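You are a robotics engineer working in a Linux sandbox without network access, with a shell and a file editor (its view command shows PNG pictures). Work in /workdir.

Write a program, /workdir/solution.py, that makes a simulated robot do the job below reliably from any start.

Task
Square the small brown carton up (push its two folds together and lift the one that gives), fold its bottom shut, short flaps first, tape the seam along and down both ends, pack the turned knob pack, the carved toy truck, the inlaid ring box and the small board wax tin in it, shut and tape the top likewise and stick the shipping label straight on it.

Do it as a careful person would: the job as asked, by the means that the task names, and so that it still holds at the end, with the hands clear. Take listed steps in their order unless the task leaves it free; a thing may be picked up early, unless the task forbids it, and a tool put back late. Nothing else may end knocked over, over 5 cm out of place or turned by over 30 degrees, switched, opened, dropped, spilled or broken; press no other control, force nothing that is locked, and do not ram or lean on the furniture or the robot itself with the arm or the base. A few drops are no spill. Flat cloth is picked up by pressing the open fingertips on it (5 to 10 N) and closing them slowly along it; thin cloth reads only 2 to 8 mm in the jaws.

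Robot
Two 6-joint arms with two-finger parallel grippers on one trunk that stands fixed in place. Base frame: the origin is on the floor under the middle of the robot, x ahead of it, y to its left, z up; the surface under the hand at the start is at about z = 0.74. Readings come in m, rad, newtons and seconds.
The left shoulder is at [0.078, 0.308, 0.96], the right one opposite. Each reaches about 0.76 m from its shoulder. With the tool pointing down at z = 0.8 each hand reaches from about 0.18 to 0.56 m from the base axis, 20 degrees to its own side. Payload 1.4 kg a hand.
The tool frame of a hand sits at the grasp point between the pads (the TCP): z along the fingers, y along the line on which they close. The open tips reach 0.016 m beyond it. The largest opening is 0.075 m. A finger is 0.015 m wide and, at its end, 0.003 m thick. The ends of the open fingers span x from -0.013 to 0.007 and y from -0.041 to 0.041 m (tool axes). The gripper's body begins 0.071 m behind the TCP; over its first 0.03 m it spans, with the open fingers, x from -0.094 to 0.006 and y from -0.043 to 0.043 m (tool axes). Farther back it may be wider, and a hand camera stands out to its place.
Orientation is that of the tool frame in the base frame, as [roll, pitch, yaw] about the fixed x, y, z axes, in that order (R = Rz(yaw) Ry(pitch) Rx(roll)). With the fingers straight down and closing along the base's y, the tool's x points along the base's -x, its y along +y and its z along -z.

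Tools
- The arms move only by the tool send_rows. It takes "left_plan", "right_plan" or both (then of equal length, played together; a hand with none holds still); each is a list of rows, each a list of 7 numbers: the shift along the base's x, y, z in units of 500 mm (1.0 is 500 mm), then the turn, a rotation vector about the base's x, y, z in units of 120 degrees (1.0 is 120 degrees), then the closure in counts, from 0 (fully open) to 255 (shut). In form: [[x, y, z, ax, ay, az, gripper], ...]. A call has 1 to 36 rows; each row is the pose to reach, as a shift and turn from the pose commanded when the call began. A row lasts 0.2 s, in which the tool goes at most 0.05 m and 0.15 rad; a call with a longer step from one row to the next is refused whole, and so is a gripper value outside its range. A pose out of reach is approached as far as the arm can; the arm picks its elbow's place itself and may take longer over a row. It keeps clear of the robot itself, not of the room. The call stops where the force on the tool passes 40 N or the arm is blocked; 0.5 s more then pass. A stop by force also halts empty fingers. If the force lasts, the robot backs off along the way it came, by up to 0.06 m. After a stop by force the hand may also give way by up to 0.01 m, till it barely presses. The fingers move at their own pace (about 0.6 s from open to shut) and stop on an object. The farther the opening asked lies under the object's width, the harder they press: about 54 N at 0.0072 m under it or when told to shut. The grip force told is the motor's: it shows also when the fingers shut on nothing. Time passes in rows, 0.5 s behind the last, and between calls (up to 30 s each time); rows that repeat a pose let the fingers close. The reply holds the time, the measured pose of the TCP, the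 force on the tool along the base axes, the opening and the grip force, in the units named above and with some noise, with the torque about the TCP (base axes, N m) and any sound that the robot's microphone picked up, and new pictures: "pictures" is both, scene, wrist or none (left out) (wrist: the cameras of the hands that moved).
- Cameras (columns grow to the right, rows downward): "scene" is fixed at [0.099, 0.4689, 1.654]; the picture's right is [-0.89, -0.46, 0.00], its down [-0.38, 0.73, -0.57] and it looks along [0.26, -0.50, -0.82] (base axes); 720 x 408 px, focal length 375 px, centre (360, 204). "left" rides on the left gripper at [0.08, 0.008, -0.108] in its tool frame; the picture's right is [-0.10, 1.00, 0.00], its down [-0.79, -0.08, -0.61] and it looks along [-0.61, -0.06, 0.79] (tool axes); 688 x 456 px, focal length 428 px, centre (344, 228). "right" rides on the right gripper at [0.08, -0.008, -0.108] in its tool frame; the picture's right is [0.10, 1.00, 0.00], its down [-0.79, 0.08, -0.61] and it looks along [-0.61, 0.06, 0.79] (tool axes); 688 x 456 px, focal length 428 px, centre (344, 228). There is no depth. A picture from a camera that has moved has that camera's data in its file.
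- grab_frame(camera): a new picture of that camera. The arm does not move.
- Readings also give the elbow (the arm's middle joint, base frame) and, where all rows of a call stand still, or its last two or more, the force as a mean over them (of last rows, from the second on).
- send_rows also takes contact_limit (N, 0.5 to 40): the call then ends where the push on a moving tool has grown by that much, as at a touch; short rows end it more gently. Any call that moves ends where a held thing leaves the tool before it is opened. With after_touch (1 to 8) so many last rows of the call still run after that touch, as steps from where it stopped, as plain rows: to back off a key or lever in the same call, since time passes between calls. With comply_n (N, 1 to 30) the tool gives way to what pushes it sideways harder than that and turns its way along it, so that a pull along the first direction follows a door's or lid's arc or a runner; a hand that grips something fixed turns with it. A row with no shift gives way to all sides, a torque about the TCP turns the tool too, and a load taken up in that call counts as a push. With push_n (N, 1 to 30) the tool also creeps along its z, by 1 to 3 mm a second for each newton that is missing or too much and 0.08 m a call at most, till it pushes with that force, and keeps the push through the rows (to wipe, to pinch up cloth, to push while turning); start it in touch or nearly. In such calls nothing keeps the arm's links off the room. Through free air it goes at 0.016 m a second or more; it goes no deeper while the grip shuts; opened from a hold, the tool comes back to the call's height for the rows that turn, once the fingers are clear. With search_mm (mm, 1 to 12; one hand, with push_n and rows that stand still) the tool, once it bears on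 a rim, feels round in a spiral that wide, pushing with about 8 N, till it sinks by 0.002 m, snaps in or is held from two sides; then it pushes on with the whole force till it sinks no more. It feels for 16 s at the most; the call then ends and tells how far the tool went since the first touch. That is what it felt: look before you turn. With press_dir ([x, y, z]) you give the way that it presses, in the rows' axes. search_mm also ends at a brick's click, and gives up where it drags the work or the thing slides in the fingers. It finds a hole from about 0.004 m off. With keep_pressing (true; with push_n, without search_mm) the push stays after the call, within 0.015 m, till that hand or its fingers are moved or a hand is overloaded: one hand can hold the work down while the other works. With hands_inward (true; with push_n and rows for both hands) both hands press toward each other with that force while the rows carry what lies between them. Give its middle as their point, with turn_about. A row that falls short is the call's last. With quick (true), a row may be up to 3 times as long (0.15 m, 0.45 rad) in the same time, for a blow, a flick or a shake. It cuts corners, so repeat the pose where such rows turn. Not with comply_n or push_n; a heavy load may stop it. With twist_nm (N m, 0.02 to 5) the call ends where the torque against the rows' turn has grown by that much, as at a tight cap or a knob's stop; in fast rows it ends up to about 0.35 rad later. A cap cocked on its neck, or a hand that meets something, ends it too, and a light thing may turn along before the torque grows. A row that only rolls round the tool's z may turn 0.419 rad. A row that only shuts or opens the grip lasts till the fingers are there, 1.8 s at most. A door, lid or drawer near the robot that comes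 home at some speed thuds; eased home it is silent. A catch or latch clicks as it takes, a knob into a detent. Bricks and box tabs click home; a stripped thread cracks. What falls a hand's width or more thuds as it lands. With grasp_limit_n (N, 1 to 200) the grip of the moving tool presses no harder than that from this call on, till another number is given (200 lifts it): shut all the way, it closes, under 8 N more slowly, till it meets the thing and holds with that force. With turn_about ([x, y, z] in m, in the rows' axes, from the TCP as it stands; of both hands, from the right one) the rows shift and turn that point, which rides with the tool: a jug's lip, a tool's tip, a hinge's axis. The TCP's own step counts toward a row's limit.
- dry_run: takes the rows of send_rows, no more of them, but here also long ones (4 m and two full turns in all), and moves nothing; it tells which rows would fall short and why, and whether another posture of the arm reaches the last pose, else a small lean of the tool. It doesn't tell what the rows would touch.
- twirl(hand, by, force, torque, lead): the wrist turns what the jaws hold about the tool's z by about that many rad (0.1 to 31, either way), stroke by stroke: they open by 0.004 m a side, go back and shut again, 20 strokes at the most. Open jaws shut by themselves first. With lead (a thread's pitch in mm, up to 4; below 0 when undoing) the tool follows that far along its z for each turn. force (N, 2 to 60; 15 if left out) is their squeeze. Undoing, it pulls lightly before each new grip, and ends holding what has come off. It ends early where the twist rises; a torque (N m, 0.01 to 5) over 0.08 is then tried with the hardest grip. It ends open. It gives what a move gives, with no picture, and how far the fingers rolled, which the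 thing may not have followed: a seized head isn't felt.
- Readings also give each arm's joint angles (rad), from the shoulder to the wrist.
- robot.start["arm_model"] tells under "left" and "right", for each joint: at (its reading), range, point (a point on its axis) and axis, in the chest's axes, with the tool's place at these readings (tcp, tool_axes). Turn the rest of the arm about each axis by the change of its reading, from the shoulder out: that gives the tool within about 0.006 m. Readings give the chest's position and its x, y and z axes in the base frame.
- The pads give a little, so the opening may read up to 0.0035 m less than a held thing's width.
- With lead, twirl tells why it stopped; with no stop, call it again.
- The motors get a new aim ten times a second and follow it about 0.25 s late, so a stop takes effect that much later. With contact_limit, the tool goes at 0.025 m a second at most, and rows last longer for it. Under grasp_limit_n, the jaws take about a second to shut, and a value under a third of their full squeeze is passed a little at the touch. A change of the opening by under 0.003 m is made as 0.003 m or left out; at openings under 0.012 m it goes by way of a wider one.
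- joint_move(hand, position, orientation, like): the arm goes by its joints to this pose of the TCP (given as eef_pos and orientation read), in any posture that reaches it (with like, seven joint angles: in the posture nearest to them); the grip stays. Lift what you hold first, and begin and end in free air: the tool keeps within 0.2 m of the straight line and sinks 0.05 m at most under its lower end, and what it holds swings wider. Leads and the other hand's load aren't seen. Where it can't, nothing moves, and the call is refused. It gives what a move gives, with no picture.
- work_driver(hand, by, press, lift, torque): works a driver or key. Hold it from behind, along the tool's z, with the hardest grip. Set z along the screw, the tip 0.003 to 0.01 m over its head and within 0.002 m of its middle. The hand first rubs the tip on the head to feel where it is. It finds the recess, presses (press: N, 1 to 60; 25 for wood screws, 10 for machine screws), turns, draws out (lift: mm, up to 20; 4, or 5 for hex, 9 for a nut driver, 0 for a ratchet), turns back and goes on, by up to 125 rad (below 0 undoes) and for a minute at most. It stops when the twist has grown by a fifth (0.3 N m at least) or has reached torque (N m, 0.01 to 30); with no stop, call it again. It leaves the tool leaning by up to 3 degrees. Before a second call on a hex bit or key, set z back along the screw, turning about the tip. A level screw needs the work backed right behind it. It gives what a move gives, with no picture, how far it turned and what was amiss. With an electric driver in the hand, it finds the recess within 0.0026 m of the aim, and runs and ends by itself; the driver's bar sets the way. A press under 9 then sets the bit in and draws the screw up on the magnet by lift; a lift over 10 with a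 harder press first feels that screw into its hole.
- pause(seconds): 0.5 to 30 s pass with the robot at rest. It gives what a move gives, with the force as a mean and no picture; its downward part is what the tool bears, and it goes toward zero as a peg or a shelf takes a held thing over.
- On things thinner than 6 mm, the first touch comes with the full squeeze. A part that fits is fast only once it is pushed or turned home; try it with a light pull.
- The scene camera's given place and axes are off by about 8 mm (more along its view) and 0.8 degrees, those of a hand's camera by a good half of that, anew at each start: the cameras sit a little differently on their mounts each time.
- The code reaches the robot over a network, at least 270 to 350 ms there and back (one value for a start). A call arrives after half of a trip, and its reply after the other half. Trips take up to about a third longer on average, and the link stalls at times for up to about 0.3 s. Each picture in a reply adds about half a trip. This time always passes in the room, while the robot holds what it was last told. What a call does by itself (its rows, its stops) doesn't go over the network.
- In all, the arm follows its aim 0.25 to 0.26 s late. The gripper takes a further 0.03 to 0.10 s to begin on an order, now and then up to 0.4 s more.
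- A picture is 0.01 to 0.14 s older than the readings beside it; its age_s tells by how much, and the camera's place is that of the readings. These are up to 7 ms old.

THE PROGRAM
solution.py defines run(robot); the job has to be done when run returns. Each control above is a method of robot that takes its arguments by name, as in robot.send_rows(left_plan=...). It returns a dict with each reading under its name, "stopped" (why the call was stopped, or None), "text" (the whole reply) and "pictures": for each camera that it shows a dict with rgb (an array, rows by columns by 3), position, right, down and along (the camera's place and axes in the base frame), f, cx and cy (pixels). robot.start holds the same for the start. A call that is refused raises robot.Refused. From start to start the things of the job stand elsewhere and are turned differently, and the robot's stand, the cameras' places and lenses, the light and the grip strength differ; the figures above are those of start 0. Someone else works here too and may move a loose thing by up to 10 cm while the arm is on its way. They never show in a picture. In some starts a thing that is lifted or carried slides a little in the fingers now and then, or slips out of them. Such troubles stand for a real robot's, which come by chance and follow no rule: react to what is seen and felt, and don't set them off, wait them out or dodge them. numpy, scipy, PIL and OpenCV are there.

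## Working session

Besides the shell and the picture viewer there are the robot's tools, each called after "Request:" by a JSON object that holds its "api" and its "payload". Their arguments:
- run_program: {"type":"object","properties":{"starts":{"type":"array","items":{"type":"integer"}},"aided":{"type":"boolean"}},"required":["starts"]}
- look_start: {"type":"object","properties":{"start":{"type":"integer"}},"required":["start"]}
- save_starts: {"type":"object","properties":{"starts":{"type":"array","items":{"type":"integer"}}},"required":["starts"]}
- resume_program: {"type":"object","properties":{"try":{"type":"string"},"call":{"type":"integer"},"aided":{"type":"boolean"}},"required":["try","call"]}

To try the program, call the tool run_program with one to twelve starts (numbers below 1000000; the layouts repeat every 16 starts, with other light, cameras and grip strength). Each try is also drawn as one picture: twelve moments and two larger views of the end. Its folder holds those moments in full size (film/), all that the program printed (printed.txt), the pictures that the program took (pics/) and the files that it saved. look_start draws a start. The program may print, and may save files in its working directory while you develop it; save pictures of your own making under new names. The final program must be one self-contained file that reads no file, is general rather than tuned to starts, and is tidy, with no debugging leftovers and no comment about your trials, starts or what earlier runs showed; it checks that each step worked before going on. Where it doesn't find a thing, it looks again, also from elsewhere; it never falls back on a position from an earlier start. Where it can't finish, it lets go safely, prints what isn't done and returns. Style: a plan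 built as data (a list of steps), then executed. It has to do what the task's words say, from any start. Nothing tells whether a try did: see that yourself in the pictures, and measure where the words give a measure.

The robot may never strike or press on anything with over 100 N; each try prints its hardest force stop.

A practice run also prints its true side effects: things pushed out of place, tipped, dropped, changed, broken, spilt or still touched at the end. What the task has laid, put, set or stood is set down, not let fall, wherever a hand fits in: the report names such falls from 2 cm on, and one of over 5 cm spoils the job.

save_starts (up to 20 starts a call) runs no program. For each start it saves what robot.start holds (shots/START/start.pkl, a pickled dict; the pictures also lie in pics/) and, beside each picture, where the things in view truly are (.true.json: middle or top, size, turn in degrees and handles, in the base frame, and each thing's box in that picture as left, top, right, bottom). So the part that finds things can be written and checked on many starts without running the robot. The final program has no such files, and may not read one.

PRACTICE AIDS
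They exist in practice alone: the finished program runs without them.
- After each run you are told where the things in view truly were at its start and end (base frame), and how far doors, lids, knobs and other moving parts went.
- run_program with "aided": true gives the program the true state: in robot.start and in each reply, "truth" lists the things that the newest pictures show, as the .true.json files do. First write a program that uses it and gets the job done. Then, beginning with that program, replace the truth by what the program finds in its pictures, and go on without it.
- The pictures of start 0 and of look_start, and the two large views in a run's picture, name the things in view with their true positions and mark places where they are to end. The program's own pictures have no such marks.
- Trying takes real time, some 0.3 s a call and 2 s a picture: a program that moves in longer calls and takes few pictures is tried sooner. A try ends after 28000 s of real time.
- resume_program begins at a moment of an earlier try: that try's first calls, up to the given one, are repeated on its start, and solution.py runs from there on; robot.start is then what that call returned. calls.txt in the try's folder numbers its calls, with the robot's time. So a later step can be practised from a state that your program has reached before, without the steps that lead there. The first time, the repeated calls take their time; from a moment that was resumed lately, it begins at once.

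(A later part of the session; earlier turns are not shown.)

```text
truly, parts that move: small brown carton left wall turns from 90 (shut) to 0 (open) degrees: 2 at the start, 2 to 135 on the way, 88.1 at the end; small brown carton left bottom flap turns from 90 (shut) to 0 (open) degrees: 0 at the start, 0 to 159.9 on the way, 89.7 at the end; small brown carton front bottom flap turns from 90 (shut) to 0 (open) degrees: 0 at the start, -2.5 to 90.5 on the way, 90.1 at the end; small brown carton left top flap turns from 90 (shut) to 0 (open) degrees: 0 at the start, 0 to 153.5 on the way, 92.3 at the end; small brown carton front top flap turns from 90 (shut) to 0 (open) degrees: 0 at the start, -18 to 90.4 on the way, 90.3 at the end; small brown carton back wall turns from 90 (shut) to 0 (open) degrees: 178 at the start, 45 to 178 on the way, 91.9 at the end; small brown carton back bottom flap turns from 90 (shut) to 0 (open) degrees: 0 at the start, -8.7 to 90.4 on the way, 90 at the end; small brown carton back top flap turns from 90 (shut) to 0 (open) degrees: 0 at the start, -0.9 to 90.4 on the way, 90.2 at the end
done

start 76: the program ran to its end; ended at 2267 s after 914 calls; force stops 0; side effects: none; picture: runs/102_start76/film.png
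truly, at the start (base frame, m): turned knob pack middle [0.512, 0.284, 0.758], turned 112.0 degrees; small brown carton inside top [0.361, -0.237, 0.818], turned -1.0 degrees; carved toy truck middle [0.283, 0.24, 0.759], turned 55.0 degrees; inlaid ring box middle [0.346, 0.079, 0.759], turned -87.0 degrees; small board wax tin middle [0.411, 0.236, 0.755], turned -77.0 degrees; shipping label middle [0.503, 0.093, 0.815], turned -118.0 degrees; small brown carton left wall middle [0.327, -0.192, 0.748], turned to 2.0 degrees (shut 90.0, open 0.0); small brown carton left top flap middle [0.328, -0.107, 0.748], turned to 0.0 degrees (shut 90.0, open 0.0); small brown carton front top flap middle [0.363, -0.104, 0.742], turned to 0.0 degrees (shut 90.0, open 0.0); small brown carton left bottom flap middle [0.326, -0.277, 0.748], turned to 0.0 degrees (shut 90.0, open 0.0); small brown carton front bottom flap middle [0.361, -0.282, 0.742], turned to 0.0 degrees (shut 90.0, open 0.0); label feeder middle [0.526, 0.081, 0.777], turned -118.0 degrees; small brown carton back wall middle [0.512, -0.195, 0.751], turned to 178.0 degrees (shut 90.0, open 0.0); small brown carton back top flap middle [0.513, -0.106, 0.751], turned to 0.0 degrees (shut 90.0, open 0.0); small brown carton back bottom flap middle [0.511, -0.284, 0.751], turned to 0.0 degrees (shut 90.0, open 0.0); small brown carton right top flap middle [0.548, -0.11, 0.744], turned to -0.0 degrees (shut 90.0, open 0.0)
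truly, at the end (base frame, m): small brown carton middle [0.474, -0.057, 0.792], turned -42.0 degrees; shipping label middle [0.427, -0.118, 0.845], turned -130.0 degrees; red tape gun middle [0.43, -0.498, 0.769], turned 13.0 degrees; small brown carton back wall middle [0.375, -0.175, 0.792], turned to 92.4 degrees (shut 90.0, open 0.0); small brown carton back top flap middle [0.401, -0.147, 0.843], turned to 90.1 degrees (shut 90.0, open 0.0); small brown carton right top flap middle [0.478, -0.167, 0.839], turned to 90.0 degrees (shut 90.0, open 0.0); small brown carton right wall middle [0.507, -0.192, 0.792], turned to 87.6 degrees (shut 90.0, open 0.0); small brown carton left top flap middle [0.371, -0.065, 0.838], turned to 91.5 degrees (shut 90.0, open 0.0); small brown carton front top flap middle [0.448, -0.086, 0.843], turned to 90.3 degrees (shut 90.0, open 0.0)
truly, parts that move: small brown carton left wall turns from 90 (shut) to 0 (open) degrees: 2 at the start, 2 to 91.2 on the way, 87.6 at the end; small brown carton left top flap turns from 90 (shut) to 0 (open) degrees: 0 at the start, 0 to 151.8 on the way, 91.5 at the end; small brown carton front top flap turns from 90 (shut) to 0 (open) degrees: 0 at the start, -11.9 to 90.4 on the way, 90.3 at the end; small brown carton left bottom flap turns from 90 (shut) to 0 (open) degrees: 0 at the start, 0 to 153.4 on the way, 89.7 at the end; small brown carton front bottom flap turns from 90 (shut) to 0 (open) degrees: 0 at the start, -2.2 to 90.4 on the way, 90 at the end; small brown carton back wall turns from 90 (shut) to 0 (open) degrees: 178 at the start, 45 to 178 on the way, 92.4 at the end; small brown carton back top flap turns from 90 (shut) to 0 (open) degrees: 0 at the start, -0.6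 to 90.4 on the way, 90.1 at the end; small brown carton back bottom flap turns from 90 (shut) to 0 (open) degrees: 0 at the start, -10.3 to 90.4 on the way, 90 at the end
done

start 74: the program ran to its end; ended at 1966 s after 789 calls; force stops 0; side effects: none; picture: runs/102_start74/film.png
truly, at the start (base frame, m): small brown carton middle [0.448, -0.163, 0.742], turned 2.0 degrees; turned knob pack middle [0.471, 0.086, 0.758], turned -10.0 degrees; small brown carton inside top [0.45, -0.208, 0.818], turned 2.0 degrees; carved toy truck middle [0.35, 0.192, 0.759], turned -113.0 degrees; inlaid ring box middle [0.432, 0.17, 0.759], turned 179.0 degrees; small board wax tin middle [0.433, 0.332, 0.755], turned -27.0 degrees; shipping label middle [0.592, 0.081, 0.815], turned -125.0 degrees; small brown carton left top flap middle [0.409, -0.08, 0.748], turned to 0.0 degrees (shut 90.0, open 0.0); small brown carton left wall middle [0.413, -0.165, 0.748], turned to 2.0 degrees (shut 90.0, open 0.0); small brown carton front top flap middle [0.444, -0.074, 0.742], turned to 0.0 degrees (shut 90.0, open 0.0); small brown carton left bottom flap middle [0.416, -0.249, 0.748], turned to 0.0 degrees (shut 90.0, open 0.0); small brown carton front bottom flap middle [0.451, -0.252, 0.742], turned to 0.0 degrees (shut 90.0, open 0.0); label feeder middle [0.613, 0.066, 0.777], turned -125.0 degrees; small brown carton back top flap middle [0.594, -0.068, 0.751], turned to 0.0 degrees (shut 90.0, open 0.0); small brown carton back wall middle [0.597, -0.157, 0.751], turned to 178.0 degrees (shut 90.0, open 0.0); red tape gun middle [0.459, -0.375, 0.769], turned 2.0 degrees
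truly, at the end (base frame, m): small brown carton middle [0.466, -0.049, 0.792], turned -40.0 degrees; shipping label middle [0.421, -0.11, 0.845], turned -127.0 degrees; red tape gun middle [0.465, -0.377, 0.769], turned 2.0 degrees; small brown carton back wall middle [0.373, -0.171, 0.792], turned to 92.3 degrees (shut 90.0, open 0.0); small brown carton back top flap middle [0.397, -0.142, 0.843], turned to 90.1 degrees (shut 90.0, open 0.0); small brown carton right top flap middle [0.475, -0.158, 0.839], turned to 90.0 degrees (shut 90.0, open 0.0); small brown carton right wall middle [0.506, -0.181, 0.792], turned to 87.7 degrees (shut 90.0, open 0.0); small brown carton front top flap middle [0.442, -0.078, 0.843], turned to 90.3 degrees (shut 90.0, open 0.0)
truly, parts that move: small brown carton left top flap turns from 90 (shut) to 0 (open) degrees: 0 at the start, 0 to 145 on the way, 90 at the end; small brown carton left wall turns from 90 (shut) to 0 (open) degrees: 2 at the start, 2 to 135 on the way, 87.7 at the end; small brown carton front top flap turns from 90 (shut) to 0 (open) degrees: 0 at the start, -11.8 to 90.3 on the way, 90.3 at the end; small brown carton left bottom flap turns from 90 (shut) to 0 (open) degrees: 0 at the start, 0 to 154.9 on the way, 89.8 at the end; small brown carton front bottom flap turns from 90 (shut) to 0 (open) degrees: 0 at the start, -1.8 to 90.4 on the way, 90 at the end; small brown carton back top flap turns from 90 (shut) to 0 (open) degrees: 0 at the start, 0 to 90.3 on the way, 90.1 at the end; small brown carton back wall turns from 90 (shut) to 0 (open) degrees: 178 at the start, 45 to 178 on the way, 92.3 at the end; small brown carton back bottom flap turns from 90 (shut) to 0 (open) degrees: 0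 at the start, -9.6 to 90.4 on the way, 90 at the end
done

start 78: the program ran to its end; ended at 2406 s after 961 calls; force stops 0; side effects: none; picture: runs/102_start78/film.png
truly, at the start (base frame, m): small brown carton middle [0.316, -0.078, 0.742], turned -58.0 degrees; turned knob pack middle [0.352, 0.358, 0.758], turned 138.0 degrees; small brown carton inside top [0.278, -0.102, 0.818], turned -58.0 degrees; carved toy truck middle [0.207, 0.358, 0.759], turned -7.0 degrees; inlaid ring box middle [0.36, 0.177, 0.759], turned 94.0 degrees; small board wax tin middle [0.265, 0.121, 0.755], turned 78.0 degrees; shipping label middle [0.497, 0.173, 0.815], turned -102.0 degrees; small brown carton left wall middle [0.298, -0.048, 0.748], turned to 2.0 degrees (shut 90.0, open 0.0); small brown carton left bottom flap middle [0.226, -0.093, 0.748], turned to 0.0 degrees (shut 90.0, open 0.0); small brown carton left top flap middle [0.37, -0.004, 0.748], turned to 0.0 degrees (shut 90.0, open 0.0); small brown carton front bottom flap middle [0.241, -0.125, 0.742], turned to 0.0 degrees (shut 90.0, open 0.0); small brown carton front top flap middle [0.392, -0.031, 0.742], turned to 0.0 degrees (shut 90.0, open 0.0); label feeder middle [0.523, 0.168, 0.777], turned -102.0 degrees; small brown carton back wall middle [0.395, -0.206, 0.751], turned to 178.0 degrees (shut 90.0, open 0.0); small brown carton back bottom flap middle [0.32, -0.252, 0.751], turned to 0.0 degrees (shut 90.0, open 0.0); small brown carton back top flap middle [0.471, -0.159, 0.751], turned to 0.0 degrees (shut 90.0, open 0.0)
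truly, at the end (base frame, m): small brown carton middle [0.464, -0.063, 0.792], turned -46.0 degrees; shipping label middle [0.41, -0.117, 0.845], turned -134.0 degrees; red tape gun middle [0.371, -0.442, 0.769], turned -19.0 degrees; small brown carton back wall middle [0.358, -0.174, 0.792], turned to 92.0 degrees (shut 90.0, open 0.0); small brown carton back top flap middle [0.385, -0.147, 0.843], turned to 90.2 degrees (shut 90.0, open 0.0); small brown carton right top flap middle [0.462, -0.172, 0.839], turned to 90.0 degrees (shut 90.0, open 0.0); small brown carton right wall middle [0.489, -0.198, 0.792], turned to 88.0 degrees (shut 90.0, open 0.0); label feeder middle [0.523, 0.168, 0.777], turned -102.0 degrees; small brown carton left top flap middle [0.36, -0.065, 0.838], turned to 91.5 degrees (shut 90.0, open 0.0); small brown carton front top flap middle [0.437, -0.089, 0.843], turned to 90.3 degrees (shut 90.0, open 0.0)
truly, parts that move: small brown carton left wall turns from 90 (shut) to 0 (open) degrees: 2 at the start, 2 to 135 on the way, 88 at the end; small brown carton left bottom flap turns from 90 (shut) to 0 (open) degrees: 0 at the start, 0 to 152.3 on the way, 89.7 at the end; small brown carton left top flap turns from 90 (shut) to 0 (open) degrees: 0 at the start, 0 to 152 on the way, 91.5 at the end; small brown carton front bottom flap turns from 90 (shut) to 0 (open) degrees: 0 at the start, -3.4 to 90.4 on the way, 90 at the end; small brown carton front top flap turns from 90 (shut) to 0 (open) degrees: 0 at the start, -13.8 to 90.4 on the way, 90.3 at the end; small brown carton back wall turns from 90 (shut) to 0 (open) degrees: 178 at the start, 45 to 178 on the way, 92 at the end; small brown carton back bottom flap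 turns from 90 (shut) to 0 (open) degrees: 0 at the start, -10.8 to 90.4 on the way, 90 at the end; small brown carton back top flap turns from 90 (shut) to 0 (open) degrees: 0 at the start, 0 to 90.4 on the way, 90.2 at the end
done

start 77: the program ran to its end; ended at 2078 s after 868 calls; force stops 0; side effects: none; picture: runs/102_start77/film.png
truly, at the start (base frame, m): small brown carton middle [0.418, -0.194, 0.742], turned -73.0 degrees; turned knob pack middle [0.492, 0.197, 0.758], turned -53.0 degrees; small brown carton inside top [0.375, -0.207, 0.818], turned -73.0 degrees; carved toy truck middle [0.309, 0.204, 0.759], turned 162.0 degrees; inlaid ring box middle [0.356, 0.04, 0.759], turned 169.0 degrees; small board wax tin middle [0.272, 0.062, 0.755], turned 69.0 degrees; shipping label middle [0.509, 0.012, 0.815], turned -59.0 degrees; small brown carton left bottom flap middle [0.326, -0.185, 0.748], turned to 0.0 degrees (shut 90.0, open 0.0); small brown carton front bottom flap middle [0.333, -0.22, 0.742], turned to 0.0 degrees (shut 90.0, open 0.0); small brown carton left wall middle [0.408, -0.161, 0.748], turned to 2.0 degrees (shut 90.0, open 0.0); small brown carton back bottom flap middle [0.376, -0.364, 0.751], turned to 0.0 degrees (shut 90.0, open 0.0); small brown carton back wall middle [0.461, -0.338, 0.751], turned to 178.0 degrees (shut 90.0, open 0.0); small brown carton left top flap middle [0.489, -0.136, 0.748], turned to 0.0 degrees (shut 90.0, open 0.0); small brown carton right bottom flap middle [0.39, -0.396, 0.744], turned to -0.0 degrees (shut 90.0, open 0.0); small brown carton front top flap middle [0.503, -0.169, 0.742], turned to 0.0 degrees (shut 90.0, open 0.0); small brown carton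 right wall middle [0.471, -0.372, 0.744], turned to 2.0 degrees (shut 90.0, open 0.0)
truly, at the end (base frame, m): small brown carton middle [0.469, -0.13, 0.792], turned -35.0 degrees; shipping label middle [0.428, -0.19, 0.845], turned -123.0 degrees; small brown carton back wall middle [0.384, -0.258, 0.792], turned to 91.8 degrees (shut 90.0, open 0.0); small brown carton back top flap middle [0.406, -0.227, 0.843], turned to 90.2 degrees (shut 90.0, open 0.0); red tape gun middle [0.38, -0.58, 0.769], turned 8.0 degrees; small brown carton right top flap middle [0.486, -0.238, 0.839], turned to 90.0 degrees (shut 90.0, open 0.0); small brown carton left top flap middle [0.367, -0.151, 0.839], turned to 90.0 degrees (shut 90.0, open 0.0); small brown carton back bottom flap middle [0.406, -0.227, 0.742], turned to 90.0 degrees (shut 90.0, open 0.0); small brown carton front top flap middle [0.447, -0.161, 0.843], turned to 90.3 degrees (shut 90.0, open 0.0); small brown carton right wall middle [0.518, -0.259, 0.792], turned to 88.2 degrees (shut 90.0, open 0.0); small brown carton left wall middle [0.335, -0.13, 0.792], turned to 88.2 degrees (shut 90.0, open 0.0); small brown carton left bottom flap middle [0.367, -0.151, 0.745], turned to 89.7 degrees (shut 90.0, open 0.0)
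truly, parts that move: small brown carton left bottom flap turns from 90 (shut) to 0 (open) degrees: 0 at the start, 0 to 152.2 on the way, 89.7 at the end; small brown carton front bottom flap turns from 90 (shut) to 0 (open) degrees: 0 at the start, -3.9 to 90.4 on the way, 90 at the end; small brown carton left wall turns from 90 (shut) to 0 (open) degrees: 2 at the start, 2 to 134.2 on the way, 88.2 at the end; small brown carton back bottom flap turns from 90 (shut) to 0 (open) degrees: 0 at the start, -8.9 to 90.4 on the way, 90 at the end; small brown carton back wall turns from 90 (shut) to 0 (open) degrees: 178 at the start, 45.8 to 178 on the way, 91.8 at the end; small brown carton left top flap turns from 90 (shut) to 0 (open) degrees: 0 at the start, 0 to 149.9 on the way, 90 at the end; small brown carton right bottom flap turns from 90 (shut) to 0 (open) degrees: -0 at the start, -0 to 150.8 on the way, 89.7 at the end; small brown carton front top flap turns from 90 (shut) to 0 (open) degrees: 0 at the start, -28.4 to 90.3 on the way, 90.3 at the end
done

start 68: the program ran to its end; ended at 748 s after 307 calls; force stops 0; side effects: none; picture: runs/102_start68/film.png
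truly, at the start (base frame, m): turned knob pack middle [0.507, 0.102, 0.758], turned 6.0 degrees; small brown carton inside top [0.513, -0.194, 0.818], turned -120.0 degrees; carved toy truck middle [0.375, 0.083, 0.759], turned -32.0 degrees; inlaid ring box middle [0.643, 0.096, 0.759], turned 84.0 degrees; small board wax tin middle [0.384, -0.074, 0.755], turned 106.0 degrees; shipping label middle [0.706, -0.079, 0.815], turned -91.0 degrees; small brown carton back bottom flap middle [0.399, -0.301, 0.751], turned to 0.0 degrees (shut 90.0, open 0.0); small brown carton front bottom flap middle [0.475, -0.172, 0.742], turned to 0.0 degrees (shut 90.0, open 0.0); small brown carton left bottom flap middle [0.496, -0.143, 0.748], turned to 0.0 degrees (shut 90.0, open 0.0); small brown carton back wall middle [0.475, -0.346, 0.751], turned to 178.0 degrees (shut 90.0, open 0.0); small brown carton left wall middle [0.569, -0.186, 0.748], turned to 2.0 degrees (shut 90.0, open 0.0); small brown carton back top flap middle [0.552, -0.391, 0.751], turned to 0.0 degrees (shut 90.0, open 0.0)
truly, at the end (base frame, m): turned knob pack middle [0.507, 0.102, 0.758], turned 6.0 degrees; small brown carton inside top [0.513, -0.194, 0.818], turned -120.0 degrees; carved toy truck middle [0.375, 0.083, 0.759], turned -32.0 degrees; inlaid ring box middle [0.643, 0.096, 0.759], turned 84.0 degrees; small board wax tin middle [0.384, -0.074, 0.755], turned 106.0 degrees; shipping label middle [0.706, -0.079, 0.815], turned -91.0 degrees; small brown carton right bottom flap middle [0.384, -0.333, 0.744], turned to -0.0 degrees (shut 90.0, open 0.0); small brown carton back bottom flap middle [0.399, -0.301, 0.751], turned to 0.0 degrees (shut 90.0, open 0.0); small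 brown carton right wall middle [0.458, -0.376, 0.744], turned to 2.0 degrees (shut 90.0, open 0.0); small brown carton back wall middle [0.475, -0.346, 0.751], turned to 178.0 degrees (shut 90.0, open 0.0); small brown carton right top flap middle [0.531, -0.419, 0.744], turned to -0.0 degrees (shut 90.0, open 0.0); small brown carton back top flap middle [0.552, -0.391, 0.751], turned to 0.0 degrees (shut 90.0, open 0.0)
truly, parts that move: small brown carton back bottom flap turns from 90 (shut) to 0 (open) degrees: 0 at the start, 0 to 0 on the way, 0 at the end; small brown carton front bottom flap turns from 90 (shut) to 0 (open) degrees: 0 at the start, 0 to 0 on the way, 0 at the end; small brown carton left bottom flap turns from 90 (shut) to 0 (open) degrees: 0 at the start, 0 to 0 on the way, 0 at the end; small brown carton back wall turns from 90 (shut) to 0 (open) degrees: 178 at the start, 178 to 178 on the way, 178 at the end; small brown carton left wall turns from 90 (shut) to 0 (open) degrees: 2 at the start, 2 to 2 on the way, 2 at the end; small brown carton back top flap turns from 90 (shut) to 0 (open) degrees: 0 at the start, 0 to 0 on the way, 0 at the end; small brown carton front top flap turns from 90 (shut) to 0 (open) degrees: 0 at the start, 0 to 0 on the way, 0 at the end; small brown carton right wall turns from 90 (shut) to 0 (open) degrees: 2 at the start, 2 to 2 on the way, 2 at the end
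FAILED 0 look the table over #307: the feeder is not to be seen

start 73: the program ran to its end; ended at 1851 s after 733 calls; force stops 0; side effects: none; picture: runs/102_start73/film.png
truly, at the start (base frame, m): small brown carton middle [0.464, -0.133, 0.742], turned -95.0 degrees; turned knob pack middle [0.32, 0.332, 0.758], turned -18.0 degrees; small brown carton inside top [0.419, -0.129, 0.818], turned -95.0 degrees; carved toy truck middle [0.323, 0.158, 0.759], turned -51.0 degrees; inlaid ring box middle [0.426, 0.146, 0.759], turned -104.0 degrees; small board wax tin middle [0.573, 0.263, 0.755], turned -50.0 degrees; shipping label middle [0.575, 0.106, 0.815], turned -115.0 degrees; small brown carton left bottom flap middle [0.382, -0.091, 0.748], turned to 0.0 degrees (shut 90.0, open 0.0); small brown carton front bottom flap middle [0.375, -0.125, 0.742], turned to 0.0 degrees (shut 90.0, open 0.0); small brown carton left wall middle [0.467, -0.098, 0.748], turned to 2.0 degrees (shut 90.0, open 0.0); small brown carton back bottom flap middle [0.362, -0.274, 0.751], turned to 0.0 degrees (shut 90.0, open 0.0); small brown carton back wall middle [0.45, -0.283, 0.751], turned to 178.0 degrees (shut 90.0, open 0.0); small brown carton left top flap middle [0.552, -0.106, 0.748], turned to 0.0 degrees (shut 90.0, open 0.0); label feeder middle [0.599, 0.095, 0.777], turned -115.0 degrees; small brown carton front top flap middle [0.552, -0.141, 0.742], turned to 0.0 degrees (shut 90.0, open 0.0); small brown carton back top flap middle [0.538, -0.291, 0.751], turned to 0.0 degrees (shut 90.0, open 0.0)
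truly, at the end (base frame, m): small brown carton middle [0.468, -0.071, 0.792], turned -42.0 degrees; inlaid ring box middle [0.434, -0.113, 0.8], turned -131.0 degrees; shipping label middle [0.575, 0.106, 0.815], turned -115.0 degrees; small brown carton left top flap middle [0.365, -0.08, 0.839], turned to 90.2 degrees (shut 90.0, open 0.0); small brown carton back top flap middle [0.396, -0.161, 0.843], turned to 90.2 degrees (shut 90.0, open 0.0); small brown carton back wall middle [0.37, -0.19, 0.792], turned to 92.4 degrees (shut 90.0, open 0.0); small brown carton left wall middle [0.336, -0.056, 0.792], turned to 87.6 degrees (shut 90.0, open 0.0); small brown carton front top flap middle [0.443, -0.1, 0.843], turned to 90.3 degrees (shut 90.0, open 0.0); small brown carton right top flap middle [0.473, -0.18, 0.839], turned to 90.1 degrees (shut 90.0, open 0.0); small brown carton back bottom flap middle [0.396, -0.161, 0.742], turned to 90.0 degrees (shut 90.0, open 0.0); small brown carton right wall middle [0.503, -0.205, 0.792], turned to 87.6 degrees (shut 90.0, open 0.0); label feeder middle [0.599, 0.095, 0.777], turned -115.0 degrees
truly, parts that move: small brown carton left bottom flap turns from 90 (shut) to 0 (open) degrees: 0 at the start, 0 to 154.5 on the way, 89.7 at the end; small brown carton front bottom flap turns from 90 (shut) to 0 (open) degrees: 0 at the start, -3.4 to 90.4 on the way, 90 at the end; small brown carton left wall turns from 90 (shut) to 0 (open) degrees: 2 at the start, 2 to 135 on the way, 87.6 at the end; small brown carton back bottom flap turns from 90 (shut) to 0 (open) degrees: 0 at the start, -9.9 to 90.4 on the way, 90 at the end; small brown carton back wall turns from 90 (shut) to 0 (open) degrees: 178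 at the start, 45 to 178 on the way, 92.4 at the end; small brown carton left top flap turns from 90 (shut) to 0 (open) degrees: 0 at the start, 0 to 149.4 on the way, 90.2 at the end; small brown carton front top flap turns from 90 (shut) to 0 (open) degrees: 0 at the start, -9.4 to 90.3 on the way, 90.3 at the end; small brown carton back top flap turns from 90 (shut) to 0 (open) degrees: 0 at the start, 0 to 90.3 on the way, 90.2 at the end
FAILED 15 tape the top #733: the gun is not to be seen

start 63: the program ran to its end; ended at 1818 s after 746 calls; force stops 0; side effects: none; picture: runs/102_start63/film.png
truly, at the start (base frame, m): small brown carton middle [0.437, -0.09, 0.742], turned -100.0 degrees; turned knob pack middle [0.485, 0.249, 0.758], turned -161.0 degrees; small brown carton inside top [0.393, -0.082, 0.818], turned -100.0 degrees; carved toy truck middle [0.359, 0.179, 0.759], turned 120.0 degrees; inlaid ring box middle [0.45, 0.106, 0.759], turned -100.0 degrees; small board wax tin middle [0.312, 0.304, 0.755], turned 66.0 degrees; shipping label middle [0.597, 0.139, 0.815], turned -103.0 degrees; small brown carton left bottom flap middle [0.359, -0.041, 0.748], turned to 0.0 degrees (shut 90.0, open 0.0); small brown carton front bottom flap middle [0.35, -0.075, 0.742], turned to 0.0 degrees (shut 90.0, open 0.0); small brown carton back bottom flap middle [0.324, -0.222, 0.751], turned to 0.0 degrees (shut 90.0, open 0.0); small brown carton left wall middle [0.443, -0.055, 0.748], turned to 2.0 degrees (shut 90.0, open 0.0); label feeder middle [0.622, 0.133, 0.777], turned -103.0 degrees; small brown carton back wall middle [0.412, -0.237, 0.751], turned to 178.0 degrees (shut 90.0, open 0.0); small brown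 carton left top flap middle [0.527, -0.07, 0.748], turned to 0.0 degrees (shut 90.0, open 0.0); small brown carton front top flap middle [0.525, -0.105, 0.742], turned to 0.0 degrees (shut 90.0, open 0.0); small brown carton back top flap middle [0.499, -0.253, 0.751], turned to 0.0 degrees (shut 90.0, open 0.0)
truly, at the end (base frame, m): small brown carton middle [0.478, -0.024, 0.792], turned -40.0 degrees; shipping label middle [0.426, -0.084, 0.845], turned -130.0 degrees; red tape gun middle [0.51, -0.475, 0.769], turned -23.0 degrees; small brown carton back wall middle [0.382, -0.144, 0.792], turned to 91.4 degrees (shut 90.0, open 0.0); small brown carton back top flap middle [0.406, -0.115, 0.843], turned to 90.2 degrees (shut 90.0, open 0.0); small brown carton right top flap middle [0.486, -0.132, 0.839], turned to 90.0 degrees (shut 90.0, open 0.0); small brown carton left top flap middle [0.374, -0.036, 0.838], turned to 92.4 degrees (shut 90.0, open 0.0); small brown carton front top flap middle [0.453, -0.053, 0.843], turned to 90.3 degrees (shut 90.0, open 0.0)
truly, parts that move: small brown carton left bottom flap turns from 90 (shut) to 0 (open) degrees: 0 at the start, 0 to 154 on the way, 89.7 at the end; small brown carton front bottom flap turns from 90 (shut) to 0 (open) degrees: 0 at the start, -2.5 to 90.5 on the way, 90.1 at the end; small brown carton back bottom flap turns from 90 (shut) to 0 (open) degrees: 0 at the start, -8.7 to 90.4 on the way, 90 at the end; small brown carton left wall turns from 90 (shut) to 0 (open) degrees: 2 at the start, 2 to 135 on the way, 88.6 at the end; small brown carton back wall turns from 90 (shut) to 0 (open) degrees: 178 at the start, 45 to 178 on the way, 91.4 at the end; small brown carton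 left top flap turns from 90 (shut) to 0 (open) degrees: 0 at the start, 0 to 153.2 on the way, 92.4 at the end; small brown carton front top flap turns from 90 (shut) to 0 (open) degrees: 0 at the start, -13.3 to 90.4 on the way, 90.3 at the end; small brown carton back top flap turns from 90 (shut) to 0 (open) degrees: 0 at the start, -0.4 to 90.4 on the way, 90.2 at the end
done

start 66: the program ran to its end; ended at 2972 s after 1155 calls; force stops 0; side effects: none; picture: runs/102_start66/film.png
truly, at the start (base frame, m): turned knob pack middle [0.403, 0.207, 0.758], turned 122.0 degrees; small brown carton inside top [0.483, -0.236, 0.818], turned -116.0 degrees; carved toy truck middle [0.49, 0.038, 0.759], turned -88.0 degrees; inlaid ring box middle [0.458, -0.061, 0.759], turned 90.0 degrees; small board wax tin middle [0.343, -0.04, 0.755], turned 71.0 degrees; shipping label middle [0.638, 0.081, 0.815], turned -111.0 degrees; small brown carton back bottom flap middle [0.378, -0.352, 0.751], turned to 0.0 degrees (shut 90.0, open 0.0); small brown carton front bottom flap middle [0.443, -0.217, 0.742], turned to 0.0 degrees (shut 90.0, open 0.0); small brown carton left bottom flap middle [0.462, -0.187, 0.748], turned to 0.0 degrees (shut 90.0, open 0.0); small brown carton back wall middle [0.458, -0.39, 0.751], turned to 178.0 degrees (shut 90.0, open 0.0); small brown carton left wall middle [0.538, -0.224, 0.748], turned to 2.0 degrees (shut 90.0, open 0.0); small brown carton back top flap middle [0.538, -0.429, 0.751], turned to 0.0 degrees (shut 90.0, open 0.0); small brown carton front top flap middle [0.603, -0.294, 0.742], turned to 0.0 degrees (shut 90.0, open 0.0); small brown carton left top flap middle [0.615,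 -0.26, 0.748], turned to 0.0 degrees (shut 90.0, open 0.0)
truly, at the end (base frame, m): turned knob pack middle [0.403, 0.207, 0.758], turned 122.0 degrees; small brown carton inside top [0.457, -0.169, 0.819], turned -100.0 degrees; carved toy truck middle [0.481, 0.106, 0.759], turned -42.0 degrees; inlaid ring box middle [0.559, 0.171, 0.759], turned 136.0 degrees; small board wax tin middle [0.36, 0.11, 0.755], turned 70.0 degrees; shipping label middle [0.638, 0.081, 0.815], turned -111.0 degrees; small brown carton left bottom flap middle [0.424, -0.127, 0.748], turned to 0.4 degrees (shut 90.0, open 0.0); small brown carton front bottom flap middle [0.413, -0.161, 0.742], turned to -0.1 degrees (shut 90.0, open 0.0); small brown carton back bottom flap middle [0.386, -0.309, 0.751], turned to 0.1 degrees (shut 90.0, open 0.0); small brown carton left wall middle [0.507, -0.143, 0.748], turned to 2.0 degrees (shut 90.0, open 0.0); small brown carton back wall middle [0.474, -0.325, 0.751], turned to 178.0 degrees (shut 90.0, open 0.0); small brown carton left top flap middle [0.591, -0.158, 0.748], turned to 0.1 degrees (shut 90.0, open 0.0); small brown carton front top flap middle [0.588, -0.193, 0.742], turned to 0.0 degrees (shut 90.0, open 0.0); small brown carton back top flap middle [0.561, -0.341, 0.751], turned to 0.1 degrees (shut 90.0, open 0.0); label feeder middle [0.662, 0.072, 0.777], turned -111.0 degrees; red tape gun middle [0.58, -0.6, 0.769], turned -14.0 degrees
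truly, parts that move: small brown carton back bottom flap turns from 90 (shut) to 0 (open) degrees: 0 at the start, 0 to 0.1 on the way, 0.1 at the end; small brown carton front bottom flap turns from 90 (shut) to 0 (open) degrees: 0 at the start, -0.1 to 0 on the way, -0.1 at the end; small brown carton left bottom flap turns from 90 (shut) to 0 (open) degrees: 0 at the start, 0 to 0.5 on the way, 0.4 at the end; small brown carton back wall turns from 90 (shut) to 0 (open) degrees: 178 at the start, 178 to 178 on the way, 178 at the end; small brown carton left wall turns from 90 (shut) to 0 (open) degrees: 2 at the start, 2 to 2 on the way, 2 at the end; small brown carton back top flap turns from 90 (shut) to 0 (open) degrees: 0 at the start, 0 to 0.1 on the way, 0.1 at the end; small brown carton front top flap turns from 90 (shut) to 0 (open) degrees: 0 at the start, 0 to 0.1 on the way, 0 at the end; small brown carton left top flap turns from 90 (shut) to 0 (open) degrees: 0 at the start, 0 to 0.1 on the way, 0.1 at the end
FAILED 2 square the carton up #1155: the carton does not open

start 88: the program ran to its end; ended at 2375 s after 1003 calls; force stops 0; side effects: none; picture: runs/102_start88/film.png
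truly, at the start (base frame, m): small brown carton middle [0.482, -0.115, 0.742], turned -98.0 degrees; turned knob pack middle [0.491, 0.068, 0.758], turned -153.0 degrees; small brown carton inside top [0.437, -0.109, 0.818], turned -98.0 degrees; carved toy truck middle [0.386, 0.133, 0.759], turned -110.0 degrees; inlaid ring box middle [0.56, 0.164, 0.759], turned 139.0 degrees; small board wax tin middle [0.309, -0.029, 0.755], turned -174.0 degrees; shipping label middle [0.639, 0.031, 0.815], turned -102.0 degrees; small brown carton front bottom flap middle [0.394, -0.103, 0.742], turned to 0.0 degrees (shut 90.0, open 0.0); small brown carton back bottom flap middle [0.373, -0.251, 0.751], turned to 0.0 degrees (shut 90.0, open 0.0); small brown carton left bottom flap middle [0.402, -0.069, 0.748], turned to 0.0 degrees (shut 90.0, open 0.0); small brown carton back wall middle [0.461, -0.264, 0.751], turned to 178.0 degrees (shut 90.0, open 0.0); small brown carton left wall middle [0.486, -0.08, 0.748], turned to 2.0 degrees (shut 90.0, open 0.0); small brown carton front top flap middle [0.569, -0.128, 0.742], turned to 0.0 degrees (shut 90.0, open 0.0); small brown carton left top flap middle [0.57, -0.092, 0.748], turned to 0.0 degrees (shut 90.0, open 0.0); small brown carton back top flap middle [0.549, -0.276, 0.751], turned to 0.0 degrees (shut 90.0, open 0.0)
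truly, at the end (base frame, m): small brown carton middle [0.482, -0.033, 0.792], turned -40.0 degrees; shipping label middle [0.432, -0.093, 0.845], turned -130.0 degrees; small brown carton back wall middle [0.387, -0.154, 0.792], turned to 92.3 degrees (shut 90.0, open 0.0); small brown carton back top flap middle [0.412, -0.125, 0.843], turned to 90.2 degrees (shut 90.0, open 0.0); red tape gun middle [0.541, -0.546, 0.769], turned 22.0 degrees; small brown carton right top flap middle [0.49, -0.142, 0.839], turned to 90.0 degrees (shut 90.0, open 0.0); small brown carton right wall middle [0.52, -0.166, 0.792], turned to 87.7 degrees (shut 90.0, open 0.0); small brown carton left top flap middle [0.38, -0.045, 0.838], turned to 91.1 degrees (shut 90.0, open 0.0); small brown carton front top flap middle [0.458, -0.062, 0.843], turned to 90.3 degrees (shut 90.0, open 0.0)
truly, parts that move: small brown carton front bottom flap turns from 90 (shut) to 0 (open) degrees: 0 at the start, -2.2 to 90.4 on the way, 90 at the end; small brown carton back bottom flap turns from 90 (shut) to 0 (open) degrees: 0 at the start, -8.7 to 90.4 on the way, 90 at the end; small brown carton left bottom flap turns from 90 (shut) to 0 (open) degrees: 0 at the start, 0 to 156.1 on the way, 89.7 at the end; small brown carton back wall turns from 90 (shut) to 0 (open) degrees: 178 at the start, 45 to 178 on the way, 92.3 at the end; small brown carton left wall turns from 90 (shut) to 0 (open) degrees: 2 at the start, 2 to 135 on the way, 87.7 at the end; small brown carton front top flap turns from 90 (shut) to 0 (open) degrees: 0 at the start, -10.6 to 90.4 on the way, 90.3 at the end; small brown carton left top flap turns from 90 (shut) to 0 (open) degrees: 0 at the start, 0 to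 151.9 on the way, 91.1 at the end; small brown carton back top flap turns from 90 (shut) to 0 (open) degrees: 0 at the start, 0 to 90.3 on the way, 90.2 at the end
done
```

```bash
cd /workdir && for s in 83 66 81 73 68; do echo "=== $s"; grep -n -E "TROUBLE|NOTE|FAILED" runs/102_start$s/log.txt | cut -c1-160 | head -20; done
```

```text
=== 83
59:  #118 NOTE None ['right hand out of reach, approached as far as the arm can: row 8 (row 8: the arm would meet the other arm; short by 0.00']
87:  #250 NOTE stopped in row 2 (left hand): the force on the tool passed its limit at 40 N (the readings []
134:  TROUBLE #340 square: the carton does not open
186:  #459 NOTE stopped in row 4 (left hand): the force on the tool passed its limit at 40 N (the readings []
225:  #538 NOTE stopped in row 9 (left hand): the force on the tool passed its limit at 40 N (the readings []
229:  TROUBLE #540 square: stopped in row 9 (left hand): the force on the tool passed its limit at 40 N (the readings are from after the stop)
264:  #624 NOTE stopped in row 9 (left hand): the force on the tool passed its limit at 40 N (the readings []
268:  TROUBLE #626 square: stopped in row 9 (left hand): the force on the tool passed its limit at 40 N (the readings are from after the stop)
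377:  TROUBLE #888 square: the carton does not open
432:  #1083 NOTE stopped in row 2 (left hand): the force on the tool passed its limit at 40 N (the readings []
444:  TROUBLE #1099 square: the carton does not open
447:FAILED 2 square the carton up #1111: the carton does not open
=== 66
3:  TROUBLE #67 survey: the gun is not to be seen
6:  TROUBLE #137 survey: the gun is not to be seen
113:  TROUBLE #412 square: the carton does not open
166:  TROUBLE #593 square: the carton does not open
229:  TROUBLE #779 square: the carton does not open
290:  TROUBLE #962 square: the carton does not open
346:  TROUBLE #1143 square: the carton does not open
349:FAILED 2 square the carton up #1155: the carton does not open
=== 81
312:  #583 NOTE stopped in row 36 (right hand): the held thing left the tool; the commanded pose is now th []
315:  TROUBLE #585 tape: the right hand was stopped on its way
318:  TROUBLE #616 tape: the gun is not to be seen
321:  TROUBLE #645 tape: the gun is not to be seen
324:  TROUBLE #676 tape: the gun is not to be seen
327:  TROUBLE #707 tape: the gun is not to be seen
330:FAILED 15 tape the top #720: the gun is not to be seen
=== 73
201:  #399 NOTE stopped in row 5 (left hand): the held thing left the tool; the commanded pose is now the  []
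308:  TROUBLE #593 tape: the tape does not lie as it should
320:  #627 NOTE stopped in row 36 (right hand): the held thing left the tool; the commanded pose is now th []
323:  TROUBLE #629 tape: the right hand was stopped on its way
326:  TROUBLE #660 tape: the gun is not to be seen
329:  TROUBLE #692 tape: the gun is not to be seen
332:  TROUBLE #721 tape: the gun is not to be seen
335:FAILED 15 tape the top #733: the gun is not to be seen
=== 68
2:  TROUBLE #57 survey: the feeder is not to be seen
4:  TROUBLE #122 survey: the feeder is not to be seen
6:  TROUBLE #181 survey: the feeder is not to be seen
8:  TROUBLE #245 survey: the feeder is not to be seen
10:  TROUBLE #306 survey: the feeder is not to be seen
11:FAILED 0 look the table over #307: the feeder is not to be seen
```

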